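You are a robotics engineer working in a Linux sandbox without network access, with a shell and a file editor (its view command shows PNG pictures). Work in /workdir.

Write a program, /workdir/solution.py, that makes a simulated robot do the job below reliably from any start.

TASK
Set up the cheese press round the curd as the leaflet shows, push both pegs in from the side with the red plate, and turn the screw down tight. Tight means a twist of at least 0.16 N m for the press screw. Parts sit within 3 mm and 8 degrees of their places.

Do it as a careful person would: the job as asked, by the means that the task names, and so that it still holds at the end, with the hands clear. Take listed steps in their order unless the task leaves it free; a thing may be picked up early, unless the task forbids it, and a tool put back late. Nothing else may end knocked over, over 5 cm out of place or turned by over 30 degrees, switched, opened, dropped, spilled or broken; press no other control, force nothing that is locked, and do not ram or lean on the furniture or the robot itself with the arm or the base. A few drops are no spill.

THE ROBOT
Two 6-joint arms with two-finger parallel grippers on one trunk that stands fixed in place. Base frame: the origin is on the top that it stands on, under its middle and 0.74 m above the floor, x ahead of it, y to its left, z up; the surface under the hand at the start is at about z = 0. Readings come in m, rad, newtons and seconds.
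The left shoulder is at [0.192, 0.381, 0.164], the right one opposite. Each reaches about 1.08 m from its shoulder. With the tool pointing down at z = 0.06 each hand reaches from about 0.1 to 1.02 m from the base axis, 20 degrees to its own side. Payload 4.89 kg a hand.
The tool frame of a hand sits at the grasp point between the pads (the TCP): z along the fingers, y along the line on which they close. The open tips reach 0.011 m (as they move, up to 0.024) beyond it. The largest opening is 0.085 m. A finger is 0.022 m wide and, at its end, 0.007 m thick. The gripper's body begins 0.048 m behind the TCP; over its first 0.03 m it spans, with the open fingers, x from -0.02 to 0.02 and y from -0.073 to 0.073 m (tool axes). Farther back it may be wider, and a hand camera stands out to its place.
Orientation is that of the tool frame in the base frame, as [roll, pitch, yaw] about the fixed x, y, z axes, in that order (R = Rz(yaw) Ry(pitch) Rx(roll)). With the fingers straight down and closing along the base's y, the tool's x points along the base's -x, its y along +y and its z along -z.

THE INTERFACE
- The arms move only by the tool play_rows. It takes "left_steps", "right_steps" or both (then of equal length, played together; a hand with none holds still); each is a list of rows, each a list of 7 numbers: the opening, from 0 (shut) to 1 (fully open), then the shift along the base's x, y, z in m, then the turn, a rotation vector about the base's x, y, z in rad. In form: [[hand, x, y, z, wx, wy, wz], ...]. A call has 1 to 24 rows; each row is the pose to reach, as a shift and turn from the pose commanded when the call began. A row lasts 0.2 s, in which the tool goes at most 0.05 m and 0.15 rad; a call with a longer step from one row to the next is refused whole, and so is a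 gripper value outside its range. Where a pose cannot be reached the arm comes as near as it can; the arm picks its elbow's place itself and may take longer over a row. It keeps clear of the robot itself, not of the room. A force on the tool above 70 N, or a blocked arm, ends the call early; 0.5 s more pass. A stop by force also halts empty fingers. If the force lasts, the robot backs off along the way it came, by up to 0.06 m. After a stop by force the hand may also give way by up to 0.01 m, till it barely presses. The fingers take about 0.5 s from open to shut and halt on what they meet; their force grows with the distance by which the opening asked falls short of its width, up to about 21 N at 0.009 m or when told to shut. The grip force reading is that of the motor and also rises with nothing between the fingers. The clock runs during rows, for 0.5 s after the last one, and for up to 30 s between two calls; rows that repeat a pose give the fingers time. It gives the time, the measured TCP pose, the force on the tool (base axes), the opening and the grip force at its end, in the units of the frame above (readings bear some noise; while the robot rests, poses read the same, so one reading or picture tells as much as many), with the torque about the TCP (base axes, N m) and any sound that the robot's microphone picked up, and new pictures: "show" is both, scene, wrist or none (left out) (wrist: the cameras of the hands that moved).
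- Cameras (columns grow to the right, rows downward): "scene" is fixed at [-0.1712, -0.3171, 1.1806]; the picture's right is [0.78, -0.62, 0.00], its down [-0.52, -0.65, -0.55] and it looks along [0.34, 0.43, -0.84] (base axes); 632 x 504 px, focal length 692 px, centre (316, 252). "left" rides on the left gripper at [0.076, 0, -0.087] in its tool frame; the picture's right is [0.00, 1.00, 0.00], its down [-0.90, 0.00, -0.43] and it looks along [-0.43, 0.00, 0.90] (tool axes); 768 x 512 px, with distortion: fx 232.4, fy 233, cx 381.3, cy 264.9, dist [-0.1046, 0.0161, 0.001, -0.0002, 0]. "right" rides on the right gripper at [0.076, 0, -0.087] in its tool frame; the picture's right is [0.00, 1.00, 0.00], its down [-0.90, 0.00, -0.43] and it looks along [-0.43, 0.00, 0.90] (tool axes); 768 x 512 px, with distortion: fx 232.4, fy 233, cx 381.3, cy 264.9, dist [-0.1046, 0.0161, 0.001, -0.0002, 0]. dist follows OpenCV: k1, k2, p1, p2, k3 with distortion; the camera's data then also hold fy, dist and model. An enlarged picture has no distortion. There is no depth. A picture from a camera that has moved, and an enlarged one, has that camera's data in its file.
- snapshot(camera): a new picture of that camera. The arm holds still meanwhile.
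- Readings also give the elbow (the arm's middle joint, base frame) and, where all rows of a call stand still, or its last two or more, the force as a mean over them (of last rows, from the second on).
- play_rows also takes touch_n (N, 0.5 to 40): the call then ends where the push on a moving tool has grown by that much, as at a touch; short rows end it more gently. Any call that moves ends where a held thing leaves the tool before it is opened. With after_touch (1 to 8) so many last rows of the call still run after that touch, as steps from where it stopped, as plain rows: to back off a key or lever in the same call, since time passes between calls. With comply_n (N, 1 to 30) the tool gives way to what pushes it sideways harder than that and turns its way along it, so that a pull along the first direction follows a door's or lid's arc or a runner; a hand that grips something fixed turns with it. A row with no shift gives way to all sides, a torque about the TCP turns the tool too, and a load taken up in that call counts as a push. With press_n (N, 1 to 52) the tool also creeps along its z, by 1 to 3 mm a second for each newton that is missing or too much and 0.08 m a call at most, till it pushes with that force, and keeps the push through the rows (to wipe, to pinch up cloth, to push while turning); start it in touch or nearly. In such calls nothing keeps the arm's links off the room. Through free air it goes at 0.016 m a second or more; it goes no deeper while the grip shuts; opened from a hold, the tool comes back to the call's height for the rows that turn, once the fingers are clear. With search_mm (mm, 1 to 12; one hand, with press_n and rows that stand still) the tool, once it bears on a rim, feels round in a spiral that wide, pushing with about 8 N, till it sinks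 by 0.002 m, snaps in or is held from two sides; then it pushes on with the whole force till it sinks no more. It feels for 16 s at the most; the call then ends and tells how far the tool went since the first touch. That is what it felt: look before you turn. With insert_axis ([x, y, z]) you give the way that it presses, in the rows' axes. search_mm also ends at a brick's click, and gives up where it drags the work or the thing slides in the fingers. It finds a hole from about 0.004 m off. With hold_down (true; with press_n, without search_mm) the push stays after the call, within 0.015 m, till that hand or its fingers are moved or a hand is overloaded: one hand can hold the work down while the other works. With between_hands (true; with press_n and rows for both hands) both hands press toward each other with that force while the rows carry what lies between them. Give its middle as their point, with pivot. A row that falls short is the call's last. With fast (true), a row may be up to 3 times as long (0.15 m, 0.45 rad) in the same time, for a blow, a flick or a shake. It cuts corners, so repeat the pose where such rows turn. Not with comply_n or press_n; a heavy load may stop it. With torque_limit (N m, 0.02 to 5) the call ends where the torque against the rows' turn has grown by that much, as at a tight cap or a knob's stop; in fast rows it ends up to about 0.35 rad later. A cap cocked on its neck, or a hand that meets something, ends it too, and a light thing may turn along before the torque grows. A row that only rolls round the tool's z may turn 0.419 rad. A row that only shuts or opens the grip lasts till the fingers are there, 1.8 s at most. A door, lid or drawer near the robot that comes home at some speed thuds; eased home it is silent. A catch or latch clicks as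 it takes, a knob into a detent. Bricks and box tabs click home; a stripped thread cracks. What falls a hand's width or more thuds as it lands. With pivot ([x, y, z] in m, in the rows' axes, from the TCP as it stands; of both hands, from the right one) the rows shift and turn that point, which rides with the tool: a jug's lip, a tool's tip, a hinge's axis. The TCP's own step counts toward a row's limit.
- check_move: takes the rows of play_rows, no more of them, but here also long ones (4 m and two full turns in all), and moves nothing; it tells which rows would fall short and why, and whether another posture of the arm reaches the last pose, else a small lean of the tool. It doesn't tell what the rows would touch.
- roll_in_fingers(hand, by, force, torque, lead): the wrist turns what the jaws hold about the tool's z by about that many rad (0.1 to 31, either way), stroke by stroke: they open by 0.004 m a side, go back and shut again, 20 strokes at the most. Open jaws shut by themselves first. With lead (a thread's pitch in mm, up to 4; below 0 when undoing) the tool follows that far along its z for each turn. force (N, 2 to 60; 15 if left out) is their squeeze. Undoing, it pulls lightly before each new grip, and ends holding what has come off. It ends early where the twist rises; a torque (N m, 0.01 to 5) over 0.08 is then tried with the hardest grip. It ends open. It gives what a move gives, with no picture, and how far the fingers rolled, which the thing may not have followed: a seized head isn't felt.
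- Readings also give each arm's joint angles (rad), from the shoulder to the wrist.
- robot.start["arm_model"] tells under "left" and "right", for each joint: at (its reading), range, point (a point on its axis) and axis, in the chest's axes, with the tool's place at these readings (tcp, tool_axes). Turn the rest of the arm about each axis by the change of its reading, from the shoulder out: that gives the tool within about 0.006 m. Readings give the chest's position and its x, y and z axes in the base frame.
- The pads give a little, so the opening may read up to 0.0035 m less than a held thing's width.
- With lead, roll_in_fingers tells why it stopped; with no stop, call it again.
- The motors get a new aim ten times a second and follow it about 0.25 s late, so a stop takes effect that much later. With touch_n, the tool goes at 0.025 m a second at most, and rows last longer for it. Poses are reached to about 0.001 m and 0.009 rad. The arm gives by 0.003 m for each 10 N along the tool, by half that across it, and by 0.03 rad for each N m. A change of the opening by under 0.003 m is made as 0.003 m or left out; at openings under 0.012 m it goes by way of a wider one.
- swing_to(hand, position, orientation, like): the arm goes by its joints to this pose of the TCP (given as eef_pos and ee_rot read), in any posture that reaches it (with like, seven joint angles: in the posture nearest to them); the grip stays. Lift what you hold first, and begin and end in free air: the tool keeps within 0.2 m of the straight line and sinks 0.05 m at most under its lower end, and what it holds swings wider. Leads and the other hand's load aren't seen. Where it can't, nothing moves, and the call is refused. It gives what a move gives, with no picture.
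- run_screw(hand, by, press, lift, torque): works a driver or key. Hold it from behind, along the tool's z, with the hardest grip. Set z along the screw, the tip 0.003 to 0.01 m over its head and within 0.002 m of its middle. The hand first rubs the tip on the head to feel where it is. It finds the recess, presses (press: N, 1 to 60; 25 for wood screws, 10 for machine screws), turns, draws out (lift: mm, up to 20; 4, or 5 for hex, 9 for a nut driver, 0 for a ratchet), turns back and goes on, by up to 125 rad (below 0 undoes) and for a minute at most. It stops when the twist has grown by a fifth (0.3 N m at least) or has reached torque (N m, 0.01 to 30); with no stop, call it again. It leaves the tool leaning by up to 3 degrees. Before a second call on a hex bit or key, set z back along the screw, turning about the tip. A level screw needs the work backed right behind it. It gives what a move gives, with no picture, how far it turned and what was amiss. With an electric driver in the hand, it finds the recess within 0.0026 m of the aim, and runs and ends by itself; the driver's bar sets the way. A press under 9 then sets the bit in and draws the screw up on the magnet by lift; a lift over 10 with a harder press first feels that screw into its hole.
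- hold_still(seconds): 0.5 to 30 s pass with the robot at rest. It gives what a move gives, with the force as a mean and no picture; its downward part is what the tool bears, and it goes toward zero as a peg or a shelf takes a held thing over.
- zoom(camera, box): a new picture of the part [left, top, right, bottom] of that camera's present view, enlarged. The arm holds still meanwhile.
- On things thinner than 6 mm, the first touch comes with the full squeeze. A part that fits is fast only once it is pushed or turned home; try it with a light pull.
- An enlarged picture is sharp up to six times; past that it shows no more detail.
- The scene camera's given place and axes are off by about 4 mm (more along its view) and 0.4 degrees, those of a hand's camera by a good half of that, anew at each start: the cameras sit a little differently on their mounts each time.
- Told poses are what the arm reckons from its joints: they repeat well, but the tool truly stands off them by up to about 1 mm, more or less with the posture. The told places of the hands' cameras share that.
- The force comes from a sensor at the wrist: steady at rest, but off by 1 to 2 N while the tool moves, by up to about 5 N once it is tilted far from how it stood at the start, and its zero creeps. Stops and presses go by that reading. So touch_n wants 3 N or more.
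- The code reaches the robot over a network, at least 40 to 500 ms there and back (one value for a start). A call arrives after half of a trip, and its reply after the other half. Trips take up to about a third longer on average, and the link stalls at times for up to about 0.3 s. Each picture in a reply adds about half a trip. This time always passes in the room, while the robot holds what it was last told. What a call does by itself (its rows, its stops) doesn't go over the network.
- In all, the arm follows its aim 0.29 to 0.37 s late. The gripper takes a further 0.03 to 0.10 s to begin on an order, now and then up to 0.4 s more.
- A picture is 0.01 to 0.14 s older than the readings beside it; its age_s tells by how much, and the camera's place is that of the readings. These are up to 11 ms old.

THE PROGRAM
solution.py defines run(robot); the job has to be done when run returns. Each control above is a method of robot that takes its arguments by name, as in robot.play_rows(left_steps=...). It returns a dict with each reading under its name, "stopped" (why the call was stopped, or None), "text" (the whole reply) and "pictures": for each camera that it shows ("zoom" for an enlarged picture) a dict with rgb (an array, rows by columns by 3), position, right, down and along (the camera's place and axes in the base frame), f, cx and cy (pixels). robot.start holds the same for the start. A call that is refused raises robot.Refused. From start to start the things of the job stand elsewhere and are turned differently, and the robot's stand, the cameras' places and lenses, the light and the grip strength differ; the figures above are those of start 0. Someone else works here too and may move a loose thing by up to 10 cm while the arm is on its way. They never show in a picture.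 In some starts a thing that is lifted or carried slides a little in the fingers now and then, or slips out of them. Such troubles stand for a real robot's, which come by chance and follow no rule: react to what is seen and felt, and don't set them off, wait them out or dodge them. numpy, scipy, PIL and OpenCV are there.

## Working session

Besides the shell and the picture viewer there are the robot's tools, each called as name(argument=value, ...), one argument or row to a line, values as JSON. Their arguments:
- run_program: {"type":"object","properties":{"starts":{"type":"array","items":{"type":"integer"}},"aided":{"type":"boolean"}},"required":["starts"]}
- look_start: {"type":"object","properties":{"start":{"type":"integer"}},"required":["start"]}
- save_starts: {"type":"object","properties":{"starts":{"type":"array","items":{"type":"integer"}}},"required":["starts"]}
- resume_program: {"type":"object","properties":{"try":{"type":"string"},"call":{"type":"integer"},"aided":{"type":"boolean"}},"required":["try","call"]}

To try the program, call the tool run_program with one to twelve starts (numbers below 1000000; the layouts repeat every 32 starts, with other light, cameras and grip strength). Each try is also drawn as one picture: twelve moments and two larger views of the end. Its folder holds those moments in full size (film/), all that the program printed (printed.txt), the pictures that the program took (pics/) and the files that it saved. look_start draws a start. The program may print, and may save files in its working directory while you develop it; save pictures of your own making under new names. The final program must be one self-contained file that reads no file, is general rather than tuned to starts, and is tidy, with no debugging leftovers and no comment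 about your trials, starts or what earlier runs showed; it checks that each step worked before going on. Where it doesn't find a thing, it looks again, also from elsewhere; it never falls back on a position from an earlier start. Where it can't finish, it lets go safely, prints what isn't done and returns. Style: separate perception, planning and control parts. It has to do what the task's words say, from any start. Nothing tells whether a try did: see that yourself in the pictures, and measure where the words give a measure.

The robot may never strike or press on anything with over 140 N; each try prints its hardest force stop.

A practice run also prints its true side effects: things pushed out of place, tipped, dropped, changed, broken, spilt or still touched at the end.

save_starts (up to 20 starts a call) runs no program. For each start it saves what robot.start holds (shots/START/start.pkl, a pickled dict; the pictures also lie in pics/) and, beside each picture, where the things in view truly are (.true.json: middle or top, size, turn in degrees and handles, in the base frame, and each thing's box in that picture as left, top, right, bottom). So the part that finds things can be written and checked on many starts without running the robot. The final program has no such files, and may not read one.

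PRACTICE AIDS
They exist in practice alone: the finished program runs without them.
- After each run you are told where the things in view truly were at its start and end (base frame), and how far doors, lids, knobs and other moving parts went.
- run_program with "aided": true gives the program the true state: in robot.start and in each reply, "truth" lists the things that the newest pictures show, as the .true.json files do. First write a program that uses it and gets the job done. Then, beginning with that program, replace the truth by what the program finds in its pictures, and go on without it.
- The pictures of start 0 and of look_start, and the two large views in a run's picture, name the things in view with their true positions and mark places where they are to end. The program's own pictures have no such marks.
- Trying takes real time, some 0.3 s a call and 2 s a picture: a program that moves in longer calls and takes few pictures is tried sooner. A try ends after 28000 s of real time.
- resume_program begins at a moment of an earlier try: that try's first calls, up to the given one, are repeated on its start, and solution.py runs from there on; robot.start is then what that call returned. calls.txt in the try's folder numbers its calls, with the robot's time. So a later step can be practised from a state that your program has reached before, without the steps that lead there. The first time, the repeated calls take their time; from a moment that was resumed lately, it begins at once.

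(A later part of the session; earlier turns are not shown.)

View /workdir/viz/a.png

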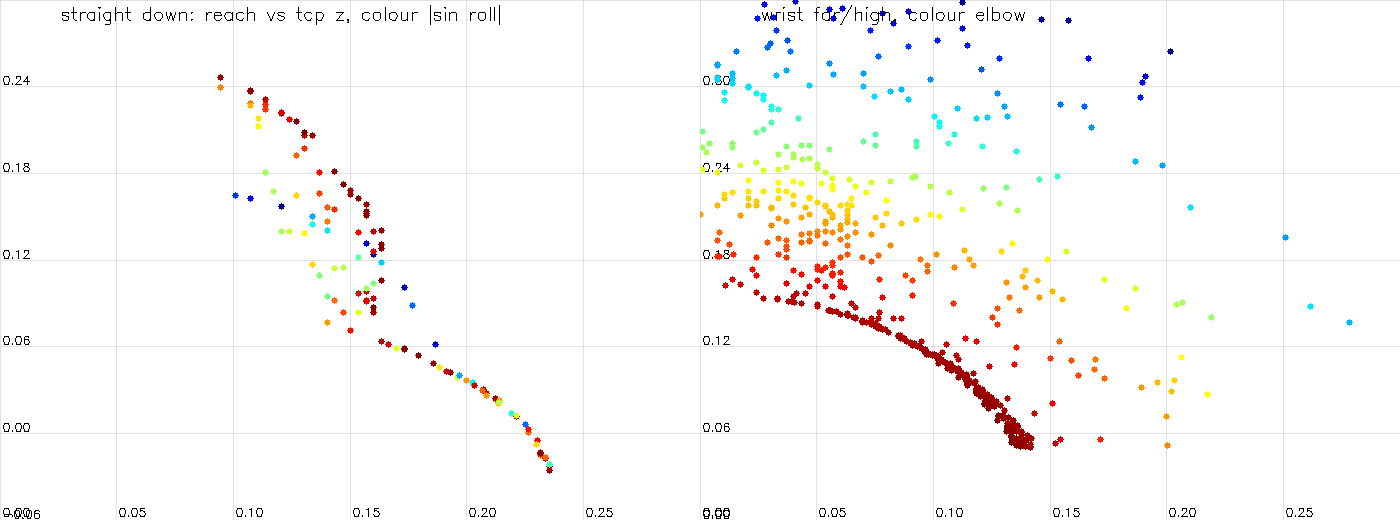

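```bash
cd /workdir && wc -l src/*.py && cat src/00_head.py src/22_robot_shapes.py src/50_kinematics.py src/52_routes.py
```

```text
    12 src/00_head.py
    82 src/10_geometry.py
   291 src/20_solids.py
   100 src/22_robot_shapes.py
   122 src/24_parts.py
   246 src/30_camera.py
   253 src/34_finder.py
   213 src/40_scene.py
    86 src/50_kinematics.py
   115 src/52_routes.py
    71 src/54_grasps.py
    95 src/55_places.py
   186 src/56_transfers.py
   206 src/60_arm.py
   139 src/70_looking.py
   273 src/80_skills.py
   117 src/90_main.py
  2607 total
"""Assemble the cheese press round the curd, peg the beam and turn the screw down tight."""

import itertools
from collections import Counter, namedtuple
from contextlib import contextmanager, suppress
from functools import cached_property, lru_cache

import cv2
import numpy as np
from scipy import ndimage
from scipy.spatial import cKDTree
from scipy.spatial.transform import Rotation
# ======================================================================================
# The robot's own shape
# ======================================================================================

FULL_GAP = 0.0853
CAMERA_MOUNT = frame((0.0756, 0, -0.087), (-0.4307, 0, 0.9025), Y)
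TOOL_DOWN = frame((0, 0, 0), -Z, -X)


def finger_reach(gap):
    """How far the finger tips stand beyond the tool's origin at an opening."""
    return 0.011 - 0.044 + np.sqrt(0.0575 ** 2 - (0.037 - (FULL_GAP - gap) / 2) ** 2)


def bar(a, b, width, thickness):
    """A link of the gripper, between two points (y, z) of the tool frame."""
    a, b = np.array([0, *a]), np.array([0, *b])
    half = np.array([width, thickness, thickness]) / 2
    return Block(-half, half + np.linalg.norm(b - a) * Z, radius=0.45 * thickness, place=frame(a, b - a, X))


def finger_pads(gap):
    y, tip = gap / 2, finger_reach(gap)
    return [Block((-0.011, y, tip - 0.038), (0.011, y + 0.0073, tip), place=turn(Z, a)) for a in (0, np.pi)]


@lru_cache(None)
def gripper_body(gap_mm):
    """The gripper in the tool frame, for an opening in whole millimetres."""
    gap = gap_mm * MM
    y, tip, shut = gap / 2, finger_reach(gap), 1 - gap / FULL_GAP
    solids = finger_pads(gap)
    elbow = (0.063 - 0.012 * shut ** 1.5, -0.088 + 0.024 * shut)
    for a in (0, np.pi):
        solids.append(Block((-0.008, y + 0.007, tip - 0.045), (0.008, y + 0.0138, tip - 0.0065), place=turn(Z, a)))
    for s in (-1, 1):
        inner, outer = (s * (y + 0.0075), tip - 0.043), (s * (y + 0.026), tip - 0.051)
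        solids += [bar(inner, (s * 0.013, -0.078), 0.036, 0.012), bar(inner, outer, 0.026, 0.012),
                   bar(outer, (s * elbow[0], elbow[1]), 0.027, 0.013)]
    solids += [Block((-0.017, -0.022, -0.075), (0.017, 0.022, -0.049)),
               Block((-0.02, -0.05, -0.095), (0.02, 0.05, -0.066), radius=0.012)]
    return Body(solids)


def spheres_in(block):
    """Spheres (x, y, z, radius) that fill a block."""
    radius = block.half.min()
    ticks = [np.linspace(lo + radius, hi - radius, int(np.ceil((hi - lo - 2 * radius) / (1.9 * radius) - 0.01)) + 1)
             for lo, hi in zip(block.low, block.high)]
    centres = apply(block.place, list(itertools.product(*ticks)))
    return np.column_stack([centres, np.full(len(centres), radius)])


@lru_cache(None)
def hand_spheres(gap_mm):
    """Rows of (x, y, z, radius, margin) that stand for the gripper and its camera."""
    solids = gripper_body(gap_mm).solids
    corners = np.vstack([pad.corners() for pad in solids[:2]])
    groups = [(np.column_stack([corners, np.zeros(len(corners))]), MM),
              (np.vstack([spheres_in(s) for s in solids[:4]]), 1.2 * MM),
              (np.vstack([spheres_in(s) for s in solids[4:]]), 3 * MM),
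              (np.array([[0, 0, -0.105, 0.04], [0, 0, -0.135, 0.043], [-0.042, 0, -0.105, 0.022],
                         [0.05, 0, -0.11, 0.02], [0.082, -0.01, -0.099, 0.024], [0.082, 0.01, -0.099, 0.024]]), 8 * MM)]
    return np.vstack([np.column_stack([rows, np.full(len(rows), margin)]) for rows, margin in groups])


def arm_capsules(kinematics, q):
    """The arm's links as (start, end, radius), from the shoulder to the wrist, for rows of joint angles."""
    c = kinematics.chain(q)
    side, link, elbow, wrist, knuckle = (c[k] for k in ("side", "link", "elbow", "wrist", "knuckle"))
    base, tool_z = kinematics.base + 0 * side, c["tool"][:, :3, 2]
    offset = kinematics.shoulder_offset * side
    return [(base + 0.05 * side, base + 0.158 * side, 0.062), (base + offset, elbow + offset, 0.052),
            (elbow + 0.02 * side, elbow + 0.155 * side, 0.06), (elbow, wrist, 0.042),
            (wrist - 0.015 * side, wrist + 0.11 * side, 0.042), (knuckle - 0.11 * link, knuckle, 0.042),
            (knuckle - 0.02 * tool_z, knuckle + 0.085 * tool_z, 0.042)]


def stand_capsules(bases):
    """What of the robot never moves: the arms' columns and the camera pole between them."""
    found = [((0, 0, 0), (0, 0, 0.03), 0.05), ((-0.08, 0, 0.075), (0.025, 0, 0.075), 0.035),
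             ((-0.01, 0, 0.08), (-0.2, 0, 0.9), 0.025)]
    for base in bases:
        found += [(base * [1, 1, 0], base * [1, 1, 0.1], 0.078), (base * [1, 1, 0.3], base + 0.012 * Z, 0.062)]
    return [Capsule(*c) for c in found]


class Capsule:
    """A round-ended rod in the base frame; it screens and collides like a body."""

    def __init__(self, start, end, thickness):
        self.start, self.span = np.ravel(start).astype(float), np.ravel(end) - np.ravel(start)
        self.thickness = thickness
        self.middle = self.start + self.span / 2
        self.radius = np.linalg.norm(self.span) / 2 + thickness

    def depth(self, points, within=None):
        p = points - self.start
        p = p - np.clip(p @ self.span / (self.span @ self.span), 0, 1)[..., None] * self.span
        return np.sqrt(np.einsum("...i,...i", p, p)) - self.thickness
# ======================================================================================
# Planning: kinematics
# ======================================================================================


class Kinematics:
    """Closed-form kinematics of one arm; the left arm is the mirror image of the right."""

    JOINTS = [0, 1, 3, 4, 5, 6]

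    def __init__(self, model, chest):
        point = np.array(model["point"])[self.JOINTS] + chest
        axis = np.array(model["axis"])[self.JOINTS]
        self.mirror = np.array([1.0, np.sign(axis[0, 2]), 1.0])
        self.limits = np.array(model["range"])[self.JOINTS] + [0.04, -0.04]
        self.base = point[0]
        across = axis[1] * self.mirror[1]
        self.shoulder_offset, self.elbow_offset, _, self.wrist_offset = (point[1:5] - self.base) @ across
        self.upper_arm = np.linalg.norm(np.cross(point[2] - point[1], across))
        self.forearm = np.linalg.norm(np.cross(point[3] - point[2], across))
        self.wrist = abs((point[5] - point[4]) @ axis[4])
        self.hand = abs((np.array(model["tcp"]) + chest - point[4]) @ axis[5])

    def chain(self, q):
        """For rows of joint angles: named points and directions of the arm, and the tool's poses."""
        q = np.atleast_2d(q)
        cos, sin = (lambda a: np.cos(a)[:, None]), (lambda a: np.sin(a)[:, None])
        out, side = cos(q[:, 0]) * X + sin(q[:, 0]) * Y, cos(q[:, 0]) * Y - sin(q[:, 0]) * X
        pitch, lean = q[:, 1] + q[:, 2] - q[:, 3], q[:, 4] - np.pi / 2
        link = cos(pitch) * out - sin(pitch) * Z
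        tool_z = -cos(lean) * (sin(pitch) * out + cos(pitch) * Z) - sin(lean) * side
        tool_x = -cos(q[:, 5]) * link - sin(q[:, 5]) * np.cross(tool_z, link)
        elbow = self.upper_arm * (sin(q[:, 1]) * out + cos(q[:, 1]) * Z)
        wrist = elbow + self.forearm * (sin(q[:, 1] + q[:, 2]) * out + cos(q[:, 1] + q[:, 2]) * Z)
        knuckle = wrist + self.wrist_offset * side + self.wrist * link
        side, link, tool_z, tool_x, elbow, wrist, knuckle = (
            v * self.mirror for v in (side, link, tool_z, tool_x, elbow, wrist, knuckle))
        T = np.tile(np.eye(4), (len(q), 1, 1))
        T[:, :3] = np.stack([tool_x, np.cross(tool_z, tool_x), tool_z, self.base + knuckle + self.hand * tool_z], -1)
        return dict(side=side, link=link, elbow=self.base + elbow, wrist=self.base + wrist,
                    knuckle=self.base + knuckle, tool=T)

    def forward(self, q):
        return self.chain(q)["tool"][0]

    def solve(self, poses):
        """Joint angles, elbow up, for one or more tool poses; NaN where there are none."""
        T = np.reshape(poses, (-1, 4, 4))
        tool_x, tool_z = T[:, :3, 0] * self.mirror, T[:, :3, 2] * self.mirror
        knuckle = (T[:, :3, 3] - self.base) * self.mirror - self.hand * tool_z
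        dot = lambda a, b: np.sum(a * b, -1)
        with np.errstate(invalid="ignore", divide="ignore"):
            pan = wrap(np.arctan2(knuckle[:, 1], knuckle[:, 0])
                       - np.arcsin(self.wrist_offset / np.hypot(knuckle[:, 0], knuckle[:, 1])))
            out = np.outer(np.cos(pan), X) + np.outer(np.sin(pan), Y)
            lean = np.arcsin(np.clip(-dot(tool_z, np.cross(Z, out)), -1, 1))
            pitch = np.arctan2(-dot(tool_z, out), -tool_z[:, 2])
            link = np.cos(pitch)[:, None] * out - np.outer(np.sin(pitch), Z)
            wrist = knuckle - self.wrist * link
            roll = np.arctan2(-dot(tool_x, np.cross(tool_z, link)), -dot(tool_x, link))
        q = self.from_polar(np.column_stack([pan, dot(wrist, out), wrist[:, 2], pitch, lean, roll]))
        return q if np.ndim(poses) == 3 else q[0]

    def to_polar(self, q):
        """A posture as pan, the wrist's reach and height, and the hand's pitch, lean and roll."""
        lengths, angles = np.array([self.upper_arm, self.forearm]), np.array([q[1], q[1] + q[2]])
        return np.array([q[0], lengths @ np.sin(angles), lengths @ np.cos(angles), q[1] + q[2] - q[3],
                         q[4] - np.pi / 2, q[5]])

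    def from_polar(self, rows):
        pan, far, high, pitch, lean, roll = rows.T
        with np.errstate(invalid="ignore"):
            elbow = np.arccos((far ** 2 + high ** 2 - self.upper_arm ** 2 - self.forearm ** 2)
                              / (2 * self.upper_arm * self.forearm))
            shoulder = np.arctan2(far, high) - np.arctan2(self.forearm * np.sin(elbow),
                                                          self.upper_arm + self.forearm * np.cos(elbow))
            q = np.column_stack([pan, shoulder, elbow, shoulder + elbow - pitch, lean + np.pi / 2, roll])
            allowed = np.all((q > self.limits[:, 0]) & (q < self.limits[:, 1]), 1) & (np.abs(pan) < 2.2)
            regular = (elbow > 0.3) & (np.abs(lean) < 1.25) & (far + self.wrist * np.cos(pitch) > 0.09)
        q[~(allowed & regular)] = np.nan
        return q

    def sweep(self, a, b):
        """Closely spaced joint angles from one polar posture to another."""
        travel = np.abs(b - a) @ [max(a[1], b[1]) + 0.2, 1, 1, 0.35, 0.35, 0.12]
        return self.from_polar(a + np.linspace(0, 1, int(travel / 0.012) + 2)[:, None] * (b - a))
# ======================================================================================
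# Planning: clearance and routes
# ======================================================================================

Load = namedtuple("Load", "thing T")


@lru_cache(None)
def load_spheres(kind):
    points = BODIES[kind].skin(7 * MM)[0]
    points = points[np.linspace(0, len(points) - 1, min(len(points), 140)).astype(int)]
    return np.column_stack([points, np.zeros(len(points)), np.full(len(points), 0.5 * MM)])


class Mover:
    """One arm with a given opening and load, checked against the scene."""

    LINK_SPHERES = (4, 12, 4, 12, 5, 4, 4)
    LINK_MARGINS = np.repeat([0.004, 0.01, 0.012, 0.012, 0.012, 0.012, 0.012], LINK_SPHERES)

    def __init__(self, scene, kinematics, gap, load=None, ignore=(), others=()):
        self.scene, self.kinematics, self.others = scene, kinematics, list(others)
        self.ignore = set(ignore) | ({load.thing} if load else set())
        self.hand = hand_spheres(round(gap / MM))
        if load:
            carried = load_spheres(load.thing.kind)
            self.hand = np.vstack([self.hand, np.column_stack([apply(load.T, carried[:, :3]), carried[:, 3:]])])

    def spheres(self, q):
        """Centres (pose, sphere, 3), radii and margins of the spheres that stand for arm, hand and load."""
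        centres, radii = [], []
        for (start, end, radius), n in zip(arm_capsules(self.kinematics, q), self.LINK_SPHERES):
            centres.append(start[:, None] + np.linspace(0, 1, n)[:, None] * (end - start)[:, None])
            radii += [radius] * n
        tool = self.kinematics.chain(q)["tool"]
        centres.append(np.einsum("nij,sj->nsi", tool[:, :3, :3], self.hand[:, :3]) + tool[:, None, :3, 3])
        return (np.concatenate(centres, 1), np.append(radii, self.hand[:, 3]),
                np.append(self.LINK_MARGINS, self.hand[:, 4]))

    def room(self, q, floor=1.0):
        """For rows of joint angles: the room left beyond the margins; that over the table counts `floor` times."""
        q = np.atleast_2d(q)
        room = np.full(len(q), -1.0)
        usable = ~np.isnan(q).any(1)
        if not usable.any():
            return room
        centres, radii, margins = self.spheres(q[usable])
        needed = radii + margins
        free = self.scene.distance(centres, needed + 0.03, self.ignore) - needed
        free = np.minimum(free, floor * (centres[..., 2] - needed))
        links = np.cumsum(self.LINK_SPHERES)
        for capsule in self.scene.stand:
            free[:, links[2]:] = np.minimum(free, capsule.depth(centres) - needed - 0.004)[:, links[2]:]
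        for capsule in self.others:
            free = np.minimum(free, capsule.depth(centres) - needed - 0.015)
        inner, outer = slice(0, links[1]), slice(links[4], None)
        between = np.linalg.norm(centres[:, outer, None] - centres[:, None, inner][:, :, ::2], axis=-1)
        free[:, outer] = np.minimum(free[:, outer], (between - radii[inner][::2]).min(2) - needed[outer] - 0.004)
        forearm, hand = slice(links[2], links[3]), slice(links[6], None)
        between = np.linalg.norm(centres[:, hand, None] - centres[:, None, forearm][:, :, 3::2], axis=-1)
        free[:, hand] = np.minimum(free[:, hand], between.min(2) - radii[links[2]] - needed[hand])
        room[usable] = free.min(1)
        return room

    def room_on(self, lines):
        """The least room on each line of tool poses; negative also where a joint would have to jump."""
        q = self.kinematics.solve(lines.reshape(-1, 4, 4)).reshape(*lines.shape[:2], 6)
        room = np.where(np.abs(np.diff(q, axis=1, prepend=q[:, :1])).max((1, 2)) < 0.5, 1.0, -1.0)
        for steps in (q[:, :1], q[:, 1:]):
            live = room >= 0
            if live.any() and steps.shape[1]:
                room[live] = np.minimum(room[live], self.room(steps[live].reshape(-1, 6), 8).reshape(live.sum(), -1).min(1))
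        return room

    def route(self, start, goal, spare=(0.02, 0.008, 0.0), thorough=True):
        """Legs (arrays of joint angles) that lead from one posture to another, low and with room to spare."""
        k = self.kinematics
        a, b = k.to_polar(start), k.to_polar(goal)
        end_room = self.room([start, goal])

        def clear(legs, wanted):
            q = np.vstack(legs)
            if np.isnan(q).any():
                return False
            tool = k.chain(q)["tool"][:, :3, 3]
            limit = np.full(len(q), wanted)
            for end, room in zip((0, -1), end_room):
                away = np.linalg.norm(tool - tool[end], axis=1) + 0.1 * np.abs(q - q[end]).max(1)
                limit = np.minimum(limit, min(room, 0.004) - MM + 0.2 * np.maximum(away - 0.03, 0))
            return all((self.room(q[s]) >= limit[s]).all() for s in (slice(3, None, 6), slice(None)))

        def raised(c, high, far=None):
            c = c.copy()
            c[2] = max(c[2], high)
            c[1] = min(c[1] if far is None else far, np.sqrt(max(0.79 ** 2 - c[2] ** 2, 0)))
            return c

        def candidates():
            yield [a, b]
            heights = min(a[2], b[2]) + np.array([0.04, 0.08, 0.12, 0.16, 0.2, 0.25, 0.3, 0.36])
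            for high in heights:
                yield [a, raised(a, high), raised(b, high), b]
            for high, far in itertools.product(heights[1::2], (0.35, 0.5, 0.22)):
                yield [a, raised(a, high), raised(a, high, far), raised(b, high, far), raised(b, high), b]
            rng = np.random.default_rng(0)
            for _ in range(40 * thorough):
                via = raised(a + rng.uniform(-0.2, 1.2, 6) * (b - a), rng.uniform(0.25, 0.5), rng.uniform(0.2, 0.6))
                yield [a, raised(a, a[2] + rng.uniform(0, 0.25)), via, raised(b, b[2] + rng.uniform(0, 0.25)), b]

        for wanted in spare:
            for corners in candidates():
                legs = [k.sweep(c, d) for c, d in zip(corners, corners[1:]) if np.abs(c - d).max() > 1e-4]
                if not legs or clear(legs, wanted):
                    return legs
        return None
```

```bash
cd /workdir && cat src/60_arm.py src/70_looking.py
```

```text
# ======================================================================================
# Control: the arms
# ======================================================================================


class Trouble(Exception):
    """A step did not go as planned; `where` is the spot that wants a new look."""

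    def __init__(self, what, where=None):
        super().__init__(what)
        self.where = where


class Unfinished(Exception):
    """The job can't be brought to its end."""


class Arm:
    """One arm with its gripper and camera. `aim` is the pose that its last command leads to."""

    # Angles of the first joint that take the arm out of the other one's way, the best first.
    PARKING = (-1.0, -1.3, -0.7, -0.4, -0.1, 0.2, 0.6)
    PARKING_FAR_OUT = (-1.9, -1.6, -1.3, 0.3, 0.6)

    def __init__(self, rig, name):
        self.rig, self.name = rig, name
        self.kinematics = Kinematics(rig.state["arm_model"][name], rig.state["chest position"])
        self.camera = Camera(rig.state["pictures"][name])
        self.aim, self.opening = self.tool, FULL_GAP
        self.load, self.first_hold = None, None
        self.planned_parking = None

    def reading(self, what):
        return np.array(self.rig.state[f"{self.name}_{what}"], float)

    @property
    def tool(self):
        return pose(Rotation.from_euler("xyz", self.reading("ee_rot")).as_matrix(), self.reading("eef_pos"))

    @property
    def joints(self):
        limits = self.kinematics.limits
        return np.clip(self.reading("joint angles")[Kinematics.JOINTS], limits[:, 0] + 1e-3, limits[:, 1] - 1e-3)

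    @property
    def gap(self):
        return float(self.reading("finger_gap"))

    @property
    def other(self):
        return next(arm for arm in self.rig.arms if arm is not self)

    def capsules(self, q=None):
        """The links and the hand's bulk as capsules."""
        q = self.joints if q is None else q
        T = self.kinematics.forward(q)
        hand = [((0, 0, -0.15), (0, 0, -0.1), 0.043), ((0, -0.045, -0.07), (0, 0.045, -0.07), 0.03),
                ((0, -0.04, -0.01), (0, 0.04, -0.01), 0.03), ((-0.04, 0, -0.1), (0.085, 0, -0.1), 0.028)]
        return ([Capsule(*c) for c in arm_capsules(self.kinematics, q)]
                + [Capsule(apply(T, a), apply(T, b), r) for a, b, r in hand])

    def mover(self, gap, load, ignore=()):
        """This arm in the scene, with the other one where it stands or is about to be parked."""
        return Mover(self.rig.scene, self.kinematics, gap, load, ignore, self.other.capsules(self.other.planned_parking))

    def play(self, poses, **options):
        """One call through these poses; gives why it stopped, or None."""
        rows = [[min(max(self.opening / FULL_GAP, 0.0), 1.0), *(T[:3, 3] - self.aim[:3, 3]), *rotvec_between(self.aim, T)]
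                for T in poses]
        settles = len(poses) > 1 and poses[-1] is poses[-2] and distance(self.aim, poses[-1]) > 1.5 * MM
        stopped = self.rig.call("play_rows", **{f"{self.name}_steps": np.array(rows).tolist()}, **options)["stopped"]
        if not stopped and not close_to(self.tool, poses[-1], 0.012, 0.1):
            stopped = "it fell short of its way"
        self.aim = self.tool if stopped else blend(poses[-1], self.tool, 0.6 * settles)
        return stopped

    def follow(self, legs, speed=1.0, **options):
        """Goes along legs of closely spaced poses, pausing at their ends; tells whether a touch ended it."""
        rows, last = [], self.aim
        for leg in legs:
            poses = [T for A, B in zip([last] + list(leg), leg) for T in line(A, B, 0.005 * speed, 0.02 * speed)]
            for T, after in zip(poses, poses[1:]):
                if (distance(last, after) > 0.044 * speed
                        or np.linalg.norm(rotvec_between(last, after)) > 0.135 * min(2 * speed, 1)):
                    rows.append(T)
                    last = T
            last = poses[-1]
            rows += [last, last]
        while rows:
            count = next(n for n in range(min(len(rows), 24), 0, -1)
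                         if all(np.linalg.norm(rotvec_between(self.aim, T)) < 2.8 for T in rows[:n]))
            stopped = self.play(rows[:count], **options)
            rows = rows[count:]
            unsteady = stopped and "left the tool" in stopped
            if unsteady:
                self.grip(self.opening)
            if self.load and self.gap < 2 * MM:
                raise self.lost()
            if stopped and "as much as was asked" in stopped:
                return True
            if unsteady:
                raise Trouble(f"the {self.name} hand's grip was unsteady")
            if stopped:
                raise Trouble(f"the {self.name} arm was stopped: {stopped}", self.tool[:3, 3])
        return False

    def go(self, T, speed=1.0, **options):
        return self.follow([[T]], speed, **options)

    def lost(self):
        """Notes that the load has left the hand."""
        thing, where = self.load.thing, apply(self.tool @ self.load.T, self.load.thing.body.middle)
        thing.held, self.load = False, None
        return Trouble(f"the {thing.kind} slipped out of the {self.name} hand", where)

    def grip(self, opening):
        """Sets the opening and waits for the fingers; a soft thing that gives way may end a call early."""
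        self.opening = opening
        for _ in range(3):
            if not self.play([self.aim] * 3):
                break

    def route_to(self, T):
        q, mover = self.kinematics.solve(T), self.mover(self.gap, self.load)
        return mover.route(self.joints, q) if mover.room(q)[0] > -2 * MM else None

    def travel(self, T, speed=1.0):
        """Goes to a pose by a free route; tells whether there was one."""
        legs = self.route_to(T)
        if legs is not None:
            legs = [list(self.kinematics.chain(leg)["tool"][1:]) for leg in legs] or [[T]]
            self.follow(legs[:-1] + [legs[-1][:-1] + [T]], speed)
        return legs is not None

    def move_to(self, T, speed=1.0):
        if not self.travel(T, speed):
            raise Trouble(f"the {self.name} arm found no free route")

    def withdraw(self):
        """Backs the hand out of a tight spot, as far as it can without touching anything."""
        away = Z if self.load else -self.aim[:3, 2]
        mover = self.mover(self.gap, self.load)
        rooms = mover.room(self.kinematics.solve(slide(self.aim[None], away, np.linspace(0, STANDOFF, 6))[0]))
        steps = np.flatnonzero(np.cumprod(rooms > min(rooms[0], 0) - 0.01))
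        if rooms[0] < 0.02 and len(steps) > 1:
            self.go(shift(steps[-1] * STANDOFF / 5 * away) @ self.aim, 0.12, touch_n=10)

    def parking(self, pans=PARKING):
        """The best posture out of the way that this arm can get to."""
        mover = Mover(self.rig.scene, self.kinematics, self.gap, self.load)
        for pan, (far, high) in itertools.product(pans, ((0.33, 0.42), (0.2, 0.45))):
            q = self.kinematics.from_polar(np.array([[pan, far, high, 0, 0, 0]]))[0]
            if mover.room(q)[0] > 0 and mover.route(self.joints, q, (0.0,), thorough=False) is not None:
                return q
        return self.joints

    def park(self, q=None):
        """Makes way for the other arm; tells whether it could."""
        q = self.parking() if q is None else q
        return np.abs(q - self.joints).max() < 0.03 or self.travel(self.kinematics.forward(q))

    def view(self, picture):
        screens = [(capsule, np.eye(4)) for capsule in self.rig.scene.stand]
        for arm in self.rig.arms:
            capsules = arm.capsules()
            screens += [(capsule, np.eye(4)) for capsule in (capsules[:4] if arm is self else capsules[:8] + capsules[10:])]
            screens.append((gripper_body(round(arm.gap / MM)), arm.tool))
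        return View(picture, self.camera, self.tool @ CAMERA_MOUNT, {arm.name: arm.tool for arm in self.rig.arms}, screens)

    def look(self, points=None, margin=0.008):
        """A view from the hand's camera: enlarged round the points, or else of all that lies clear of the fingers."""
        if points is not None:
            points = np.vstack([points + s * margin * axis for axis in np.eye(3) for s in (-1, 1)])
            points = apply(inverse(self.tool @ CAMERA_MOUNT), points)
        picture = self.rig.robot.zoom(camera=self.name, box=self.camera.box_round(points))["pictures"]["zoom"]
        if points is None:
            self.camera.learn_table(picture["rgb"])
        return self.view(picture)


class Rig:
    """The robot: its latest readings, both arms and the scene before it."""

    def __init__(self, robot):
        self.robot, self.state = robot, dict(robot.start)
        self.arms = [Arm(self, name) for name in ("left", "right")]
        self.scene = Scene([arm.kinematics.base for arm in self.arms])

    def call(self, control, **arguments):
        try:
            reply = getattr(self.robot, control)(**arguments)
        except self.robot.Refused as refusal:
            raise Trouble(f"a move was refused: {refusal}") from refusal
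        self.state.update(reply)
        return reply

    @contextmanager
    def arms_parked(self, pans):
        """Within this, each arm is planned as if the other one had made way."""
        for arm, q in [(arm, arm.parking(pans)) for arm in self.arms]:
            arm.planned_parking = q
        try:
            yield
        finally:
            for arm in self.arms:
                arm.planned_parking = None
# ======================================================================================
# Control: moving the cameras to look
# ======================================================================================

# Postures from which an arm's camera covers its half of the table: pan, the wrist's reach, and the hand's pitch.
SURVEY = ((0.85, 0.27, 0.0), (0.5, 0.38, 0.1), (0.15, 0.44, 0.15), (0.15, 0.2, 0.0), (-0.45, 0.4, 0.15),
          (-0.75, 0.17, 0.0), (-1.35, 0.24, 0.0))
SECOND_SURVEY = ((0.7, 0.4, 0.3), (0.55, 0.15, -0.3), (0.3, 0.3, -0.4), (-0.15, 0.42, -0.1), (-0.3, 0.25, -0.4),
                 (-0.9, 0.35, -0.2), (-1.25, 0.17, -0.4))


def facing(direction, yaw):
    """The tool's orientation in which its camera sees along a direction, clear of the fingers."""
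    return frame((0, 0, 0), direction, [np.cos(yaw), np.sin(yaw), 0]) @ turn(X, -0.33) @ inverse(CAMERA_MOUNT)


def travel_to_any(arm, tools):
    """Goes to the first of the poses that the arm can take with room to spare; tells whether there was one."""
    tools = np.array(tools)
    q = arm.kinematics.solve(tools)
    out_from_column = np.linalg.norm((arm.kinematics.chain(q)["knuckle"] - arm.kinematics.base)[:, :2], axis=1)
    easy = (arm.mover(arm.gap, arm.load).room(q) > 0.012) & (np.abs(q[:, 0]) < 1.7) & (out_from_column > 0.22)
    return any(arm.travel(T) for T in tools[easy][:3])


def go_to_viewpoint(arm, target, far, tilt, azimuth, yaw=0.0):
    """Goes to see a target from about this side; the angles count from the direction in which the arm reaches."""
    heading = np.arctan2(*(target - arm.kinematics.base)[1::-1])
    ahead, wanted = apply(turn(Z, heading), X), apply(turn(Z, heading + azimuth) @ turn(Y, tilt), Z)
    return travel_to_any(arm, [
        shift(target + (far + more) * unit(wanted + lean * ahead)) @ facing(-wanted - lean * ahead, heading - np.pi / 2 + yaw + twist)
        for lean, more, twist in itertools.product((0, -0.4, 0.4, -0.8), (0, 0.07), (0, -0.6, 0.6, -1.3, 1.3))])


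def look_at_shoulder(arm, pan):
    """Views of the table round the arm's column, where its shoulder will swing, taken with the first joint at `pan`."""
    kinematics, views = arm.kinematics, []
    for far in (0.42, 0.22):
        chain = {name: v[0] for name, v in kinematics.chain(kinematics.from_polar(np.array([[pan, far, 0.45, 0, 0, 0]]))).items()}
        sight = kinematics.base * [1, 1, 0] + 0.2 * chain["side"] + 0.08 * chain["link"] - chain["knuckle"]
        turns = [facing(sight, np.arctan2(chain["link"][1], chain["link"][0]) + yaw) for yaw in (-1.57, -0.8, -2.4)]
        if travel_to_any(arm, [pose(R[:3, :3], chain["knuckle"] + kinematics.hand * R[:3, 2]) for R in turns]):
            views.append(arm.look())
    return views


def survey_with(arm, postures):
    kinematics, views = arm.kinematics, []
    for pan, far, pitch in postures:
        if arm.travel(kinematics.forward(kinematics.from_polar(np.array([[pan, far, 0.42, 0, 0, pan]]))[0]) @ turn(Y, pitch)):
            views.append(arm.look())
    return views


def survey(rig, postures):
    """Views of the whole table."""
    views = []
    for arm in sorted(rig.arms, key=lambda arm: -arm.joints[0]):
        arm.other.park()
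        views += survey_with(arm, postures[::1 if arm.joints[0] > -0.3 else -1])
    return views


def first_survey(rig):
    """Views of the whole table, taken so that no shoulder swings before standing posts have been looked for."""
    scene, views = rig.scene, [arm.look() for arm in rig.arms]
    pans = {arm: arm.joints[0] for arm in rig.arms}
    early = views + [view for arm in rig.arms for view in look_at_shoulder(arm, pans[arm])]
    scene.find(scene.of_kind("post"), early, 0.45)
    for arm in sorted(rig.arms, key=lambda arm: -pans[arm]):
        arm.other.park()
        for pan in np.arange(pans[arm] + 0.7, 0.6, 0.7):
            early += look_at_shoulder(arm, pan)
            scene.find(scene.of_kind("post"), early, 0.45)
        views += survey_with(arm, SURVEY)
    return views


def look_round(rig, spot, radius=0.2):
    """Views of a spot and what lies round it, from several sides."""
    spot, views = np.array([*spot[:2], min(spot[2], 0.1)]), []
    points = spot + radius * np.array([X, -X, Y, -Y])
    for arm in sorted(rig.arms, key=lambda arm: abs(np.linalg.norm(spot - arm.kinematics.base) - 0.45)):
        if len(views) < 3:
            arm.other.park()
            for tilt, azimuth in ((0.5, 1.6), (0.0, 0.0), (0.5, -1.6), (0.45, np.pi)):
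                if go_to_viewpoint(arm, spot, 0.38, tilt, azimuth):
                    views.append(arm.look(points))
    return views


def look_again(rig, spot):
    """Brings the scene up to date round a spot, and over the whole table if a part is then missing."""
    scene = rig.scene
    views = look_round(rig, spot)
    scene.review(views, np.maximum(spot - [0.3, 0.3, 1], scene.LOW), np.minimum(spot + [0.3, 0.3, 1], scene.HIGH))
    if scene.missing():
        search_table(rig, views)


def search_table(rig, views):
    """Looks over the whole table, twice if need be, for what is missing; `views` are still valid ones."""
    for postures in (SURVEY, SECOND_SURVEY):
        views = views + survey(rig, postures)
        rig.scene.review(views)
        if not rig.scene.missing():
            break
    rig.scene.map_rest(views)


def calibrate(arm):
    """Finds how the arm's camera truly sits, from views of the base from all round and of its own finger pads."""
    scene = arm.rig.scene
    arm.other.park()
    for _ in range(2):
        views = []
        for far, tilt, azimuth, yaw in ((0.27, 0.05, 0, 1.5), (0.3, 0.55, -1.6, 0), (0.3, 0.55, 1.6, 0), (0.27, 0.05, 0, -1.5)):
            if go_to_viewpoint(arm, scene.base.middle, far, tilt, azimuth, yaw):
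                views.append(arm.look(scene.base.corners, 0.012))
        pads = arm.look(corners_of(OPEN_PADS, arm.tool), 0.003)
        pads.screens = []
        if len(views) < 2 or scene.calibrate(arm.camera, arm.name, views + [pads]):
            return
        look_again(arm.rig, scene.base.middle)


def explore(rig):
    """Finds the kit and all else on the table, and calibrates the cameras."""
    scene, views = rig.scene, first_survey(rig)
    scene.take_stock(views)
    if scene.missing():
        views += survey(rig, SECOND_SURVEY)
        scene.take_stock(views)
    if scene.base.T is None:
        raise Unfinished("the base was not found")
    for arm in sorted(rig.arms, key=lambda arm: -arm.joints[0]):
        calibrate(arm)
    for thing in scene.known([scene.base]):
        scene.refit(thing, nearest_views(views, thing.kind, thing.T, scene.scenery([thing])), 0.004)
```

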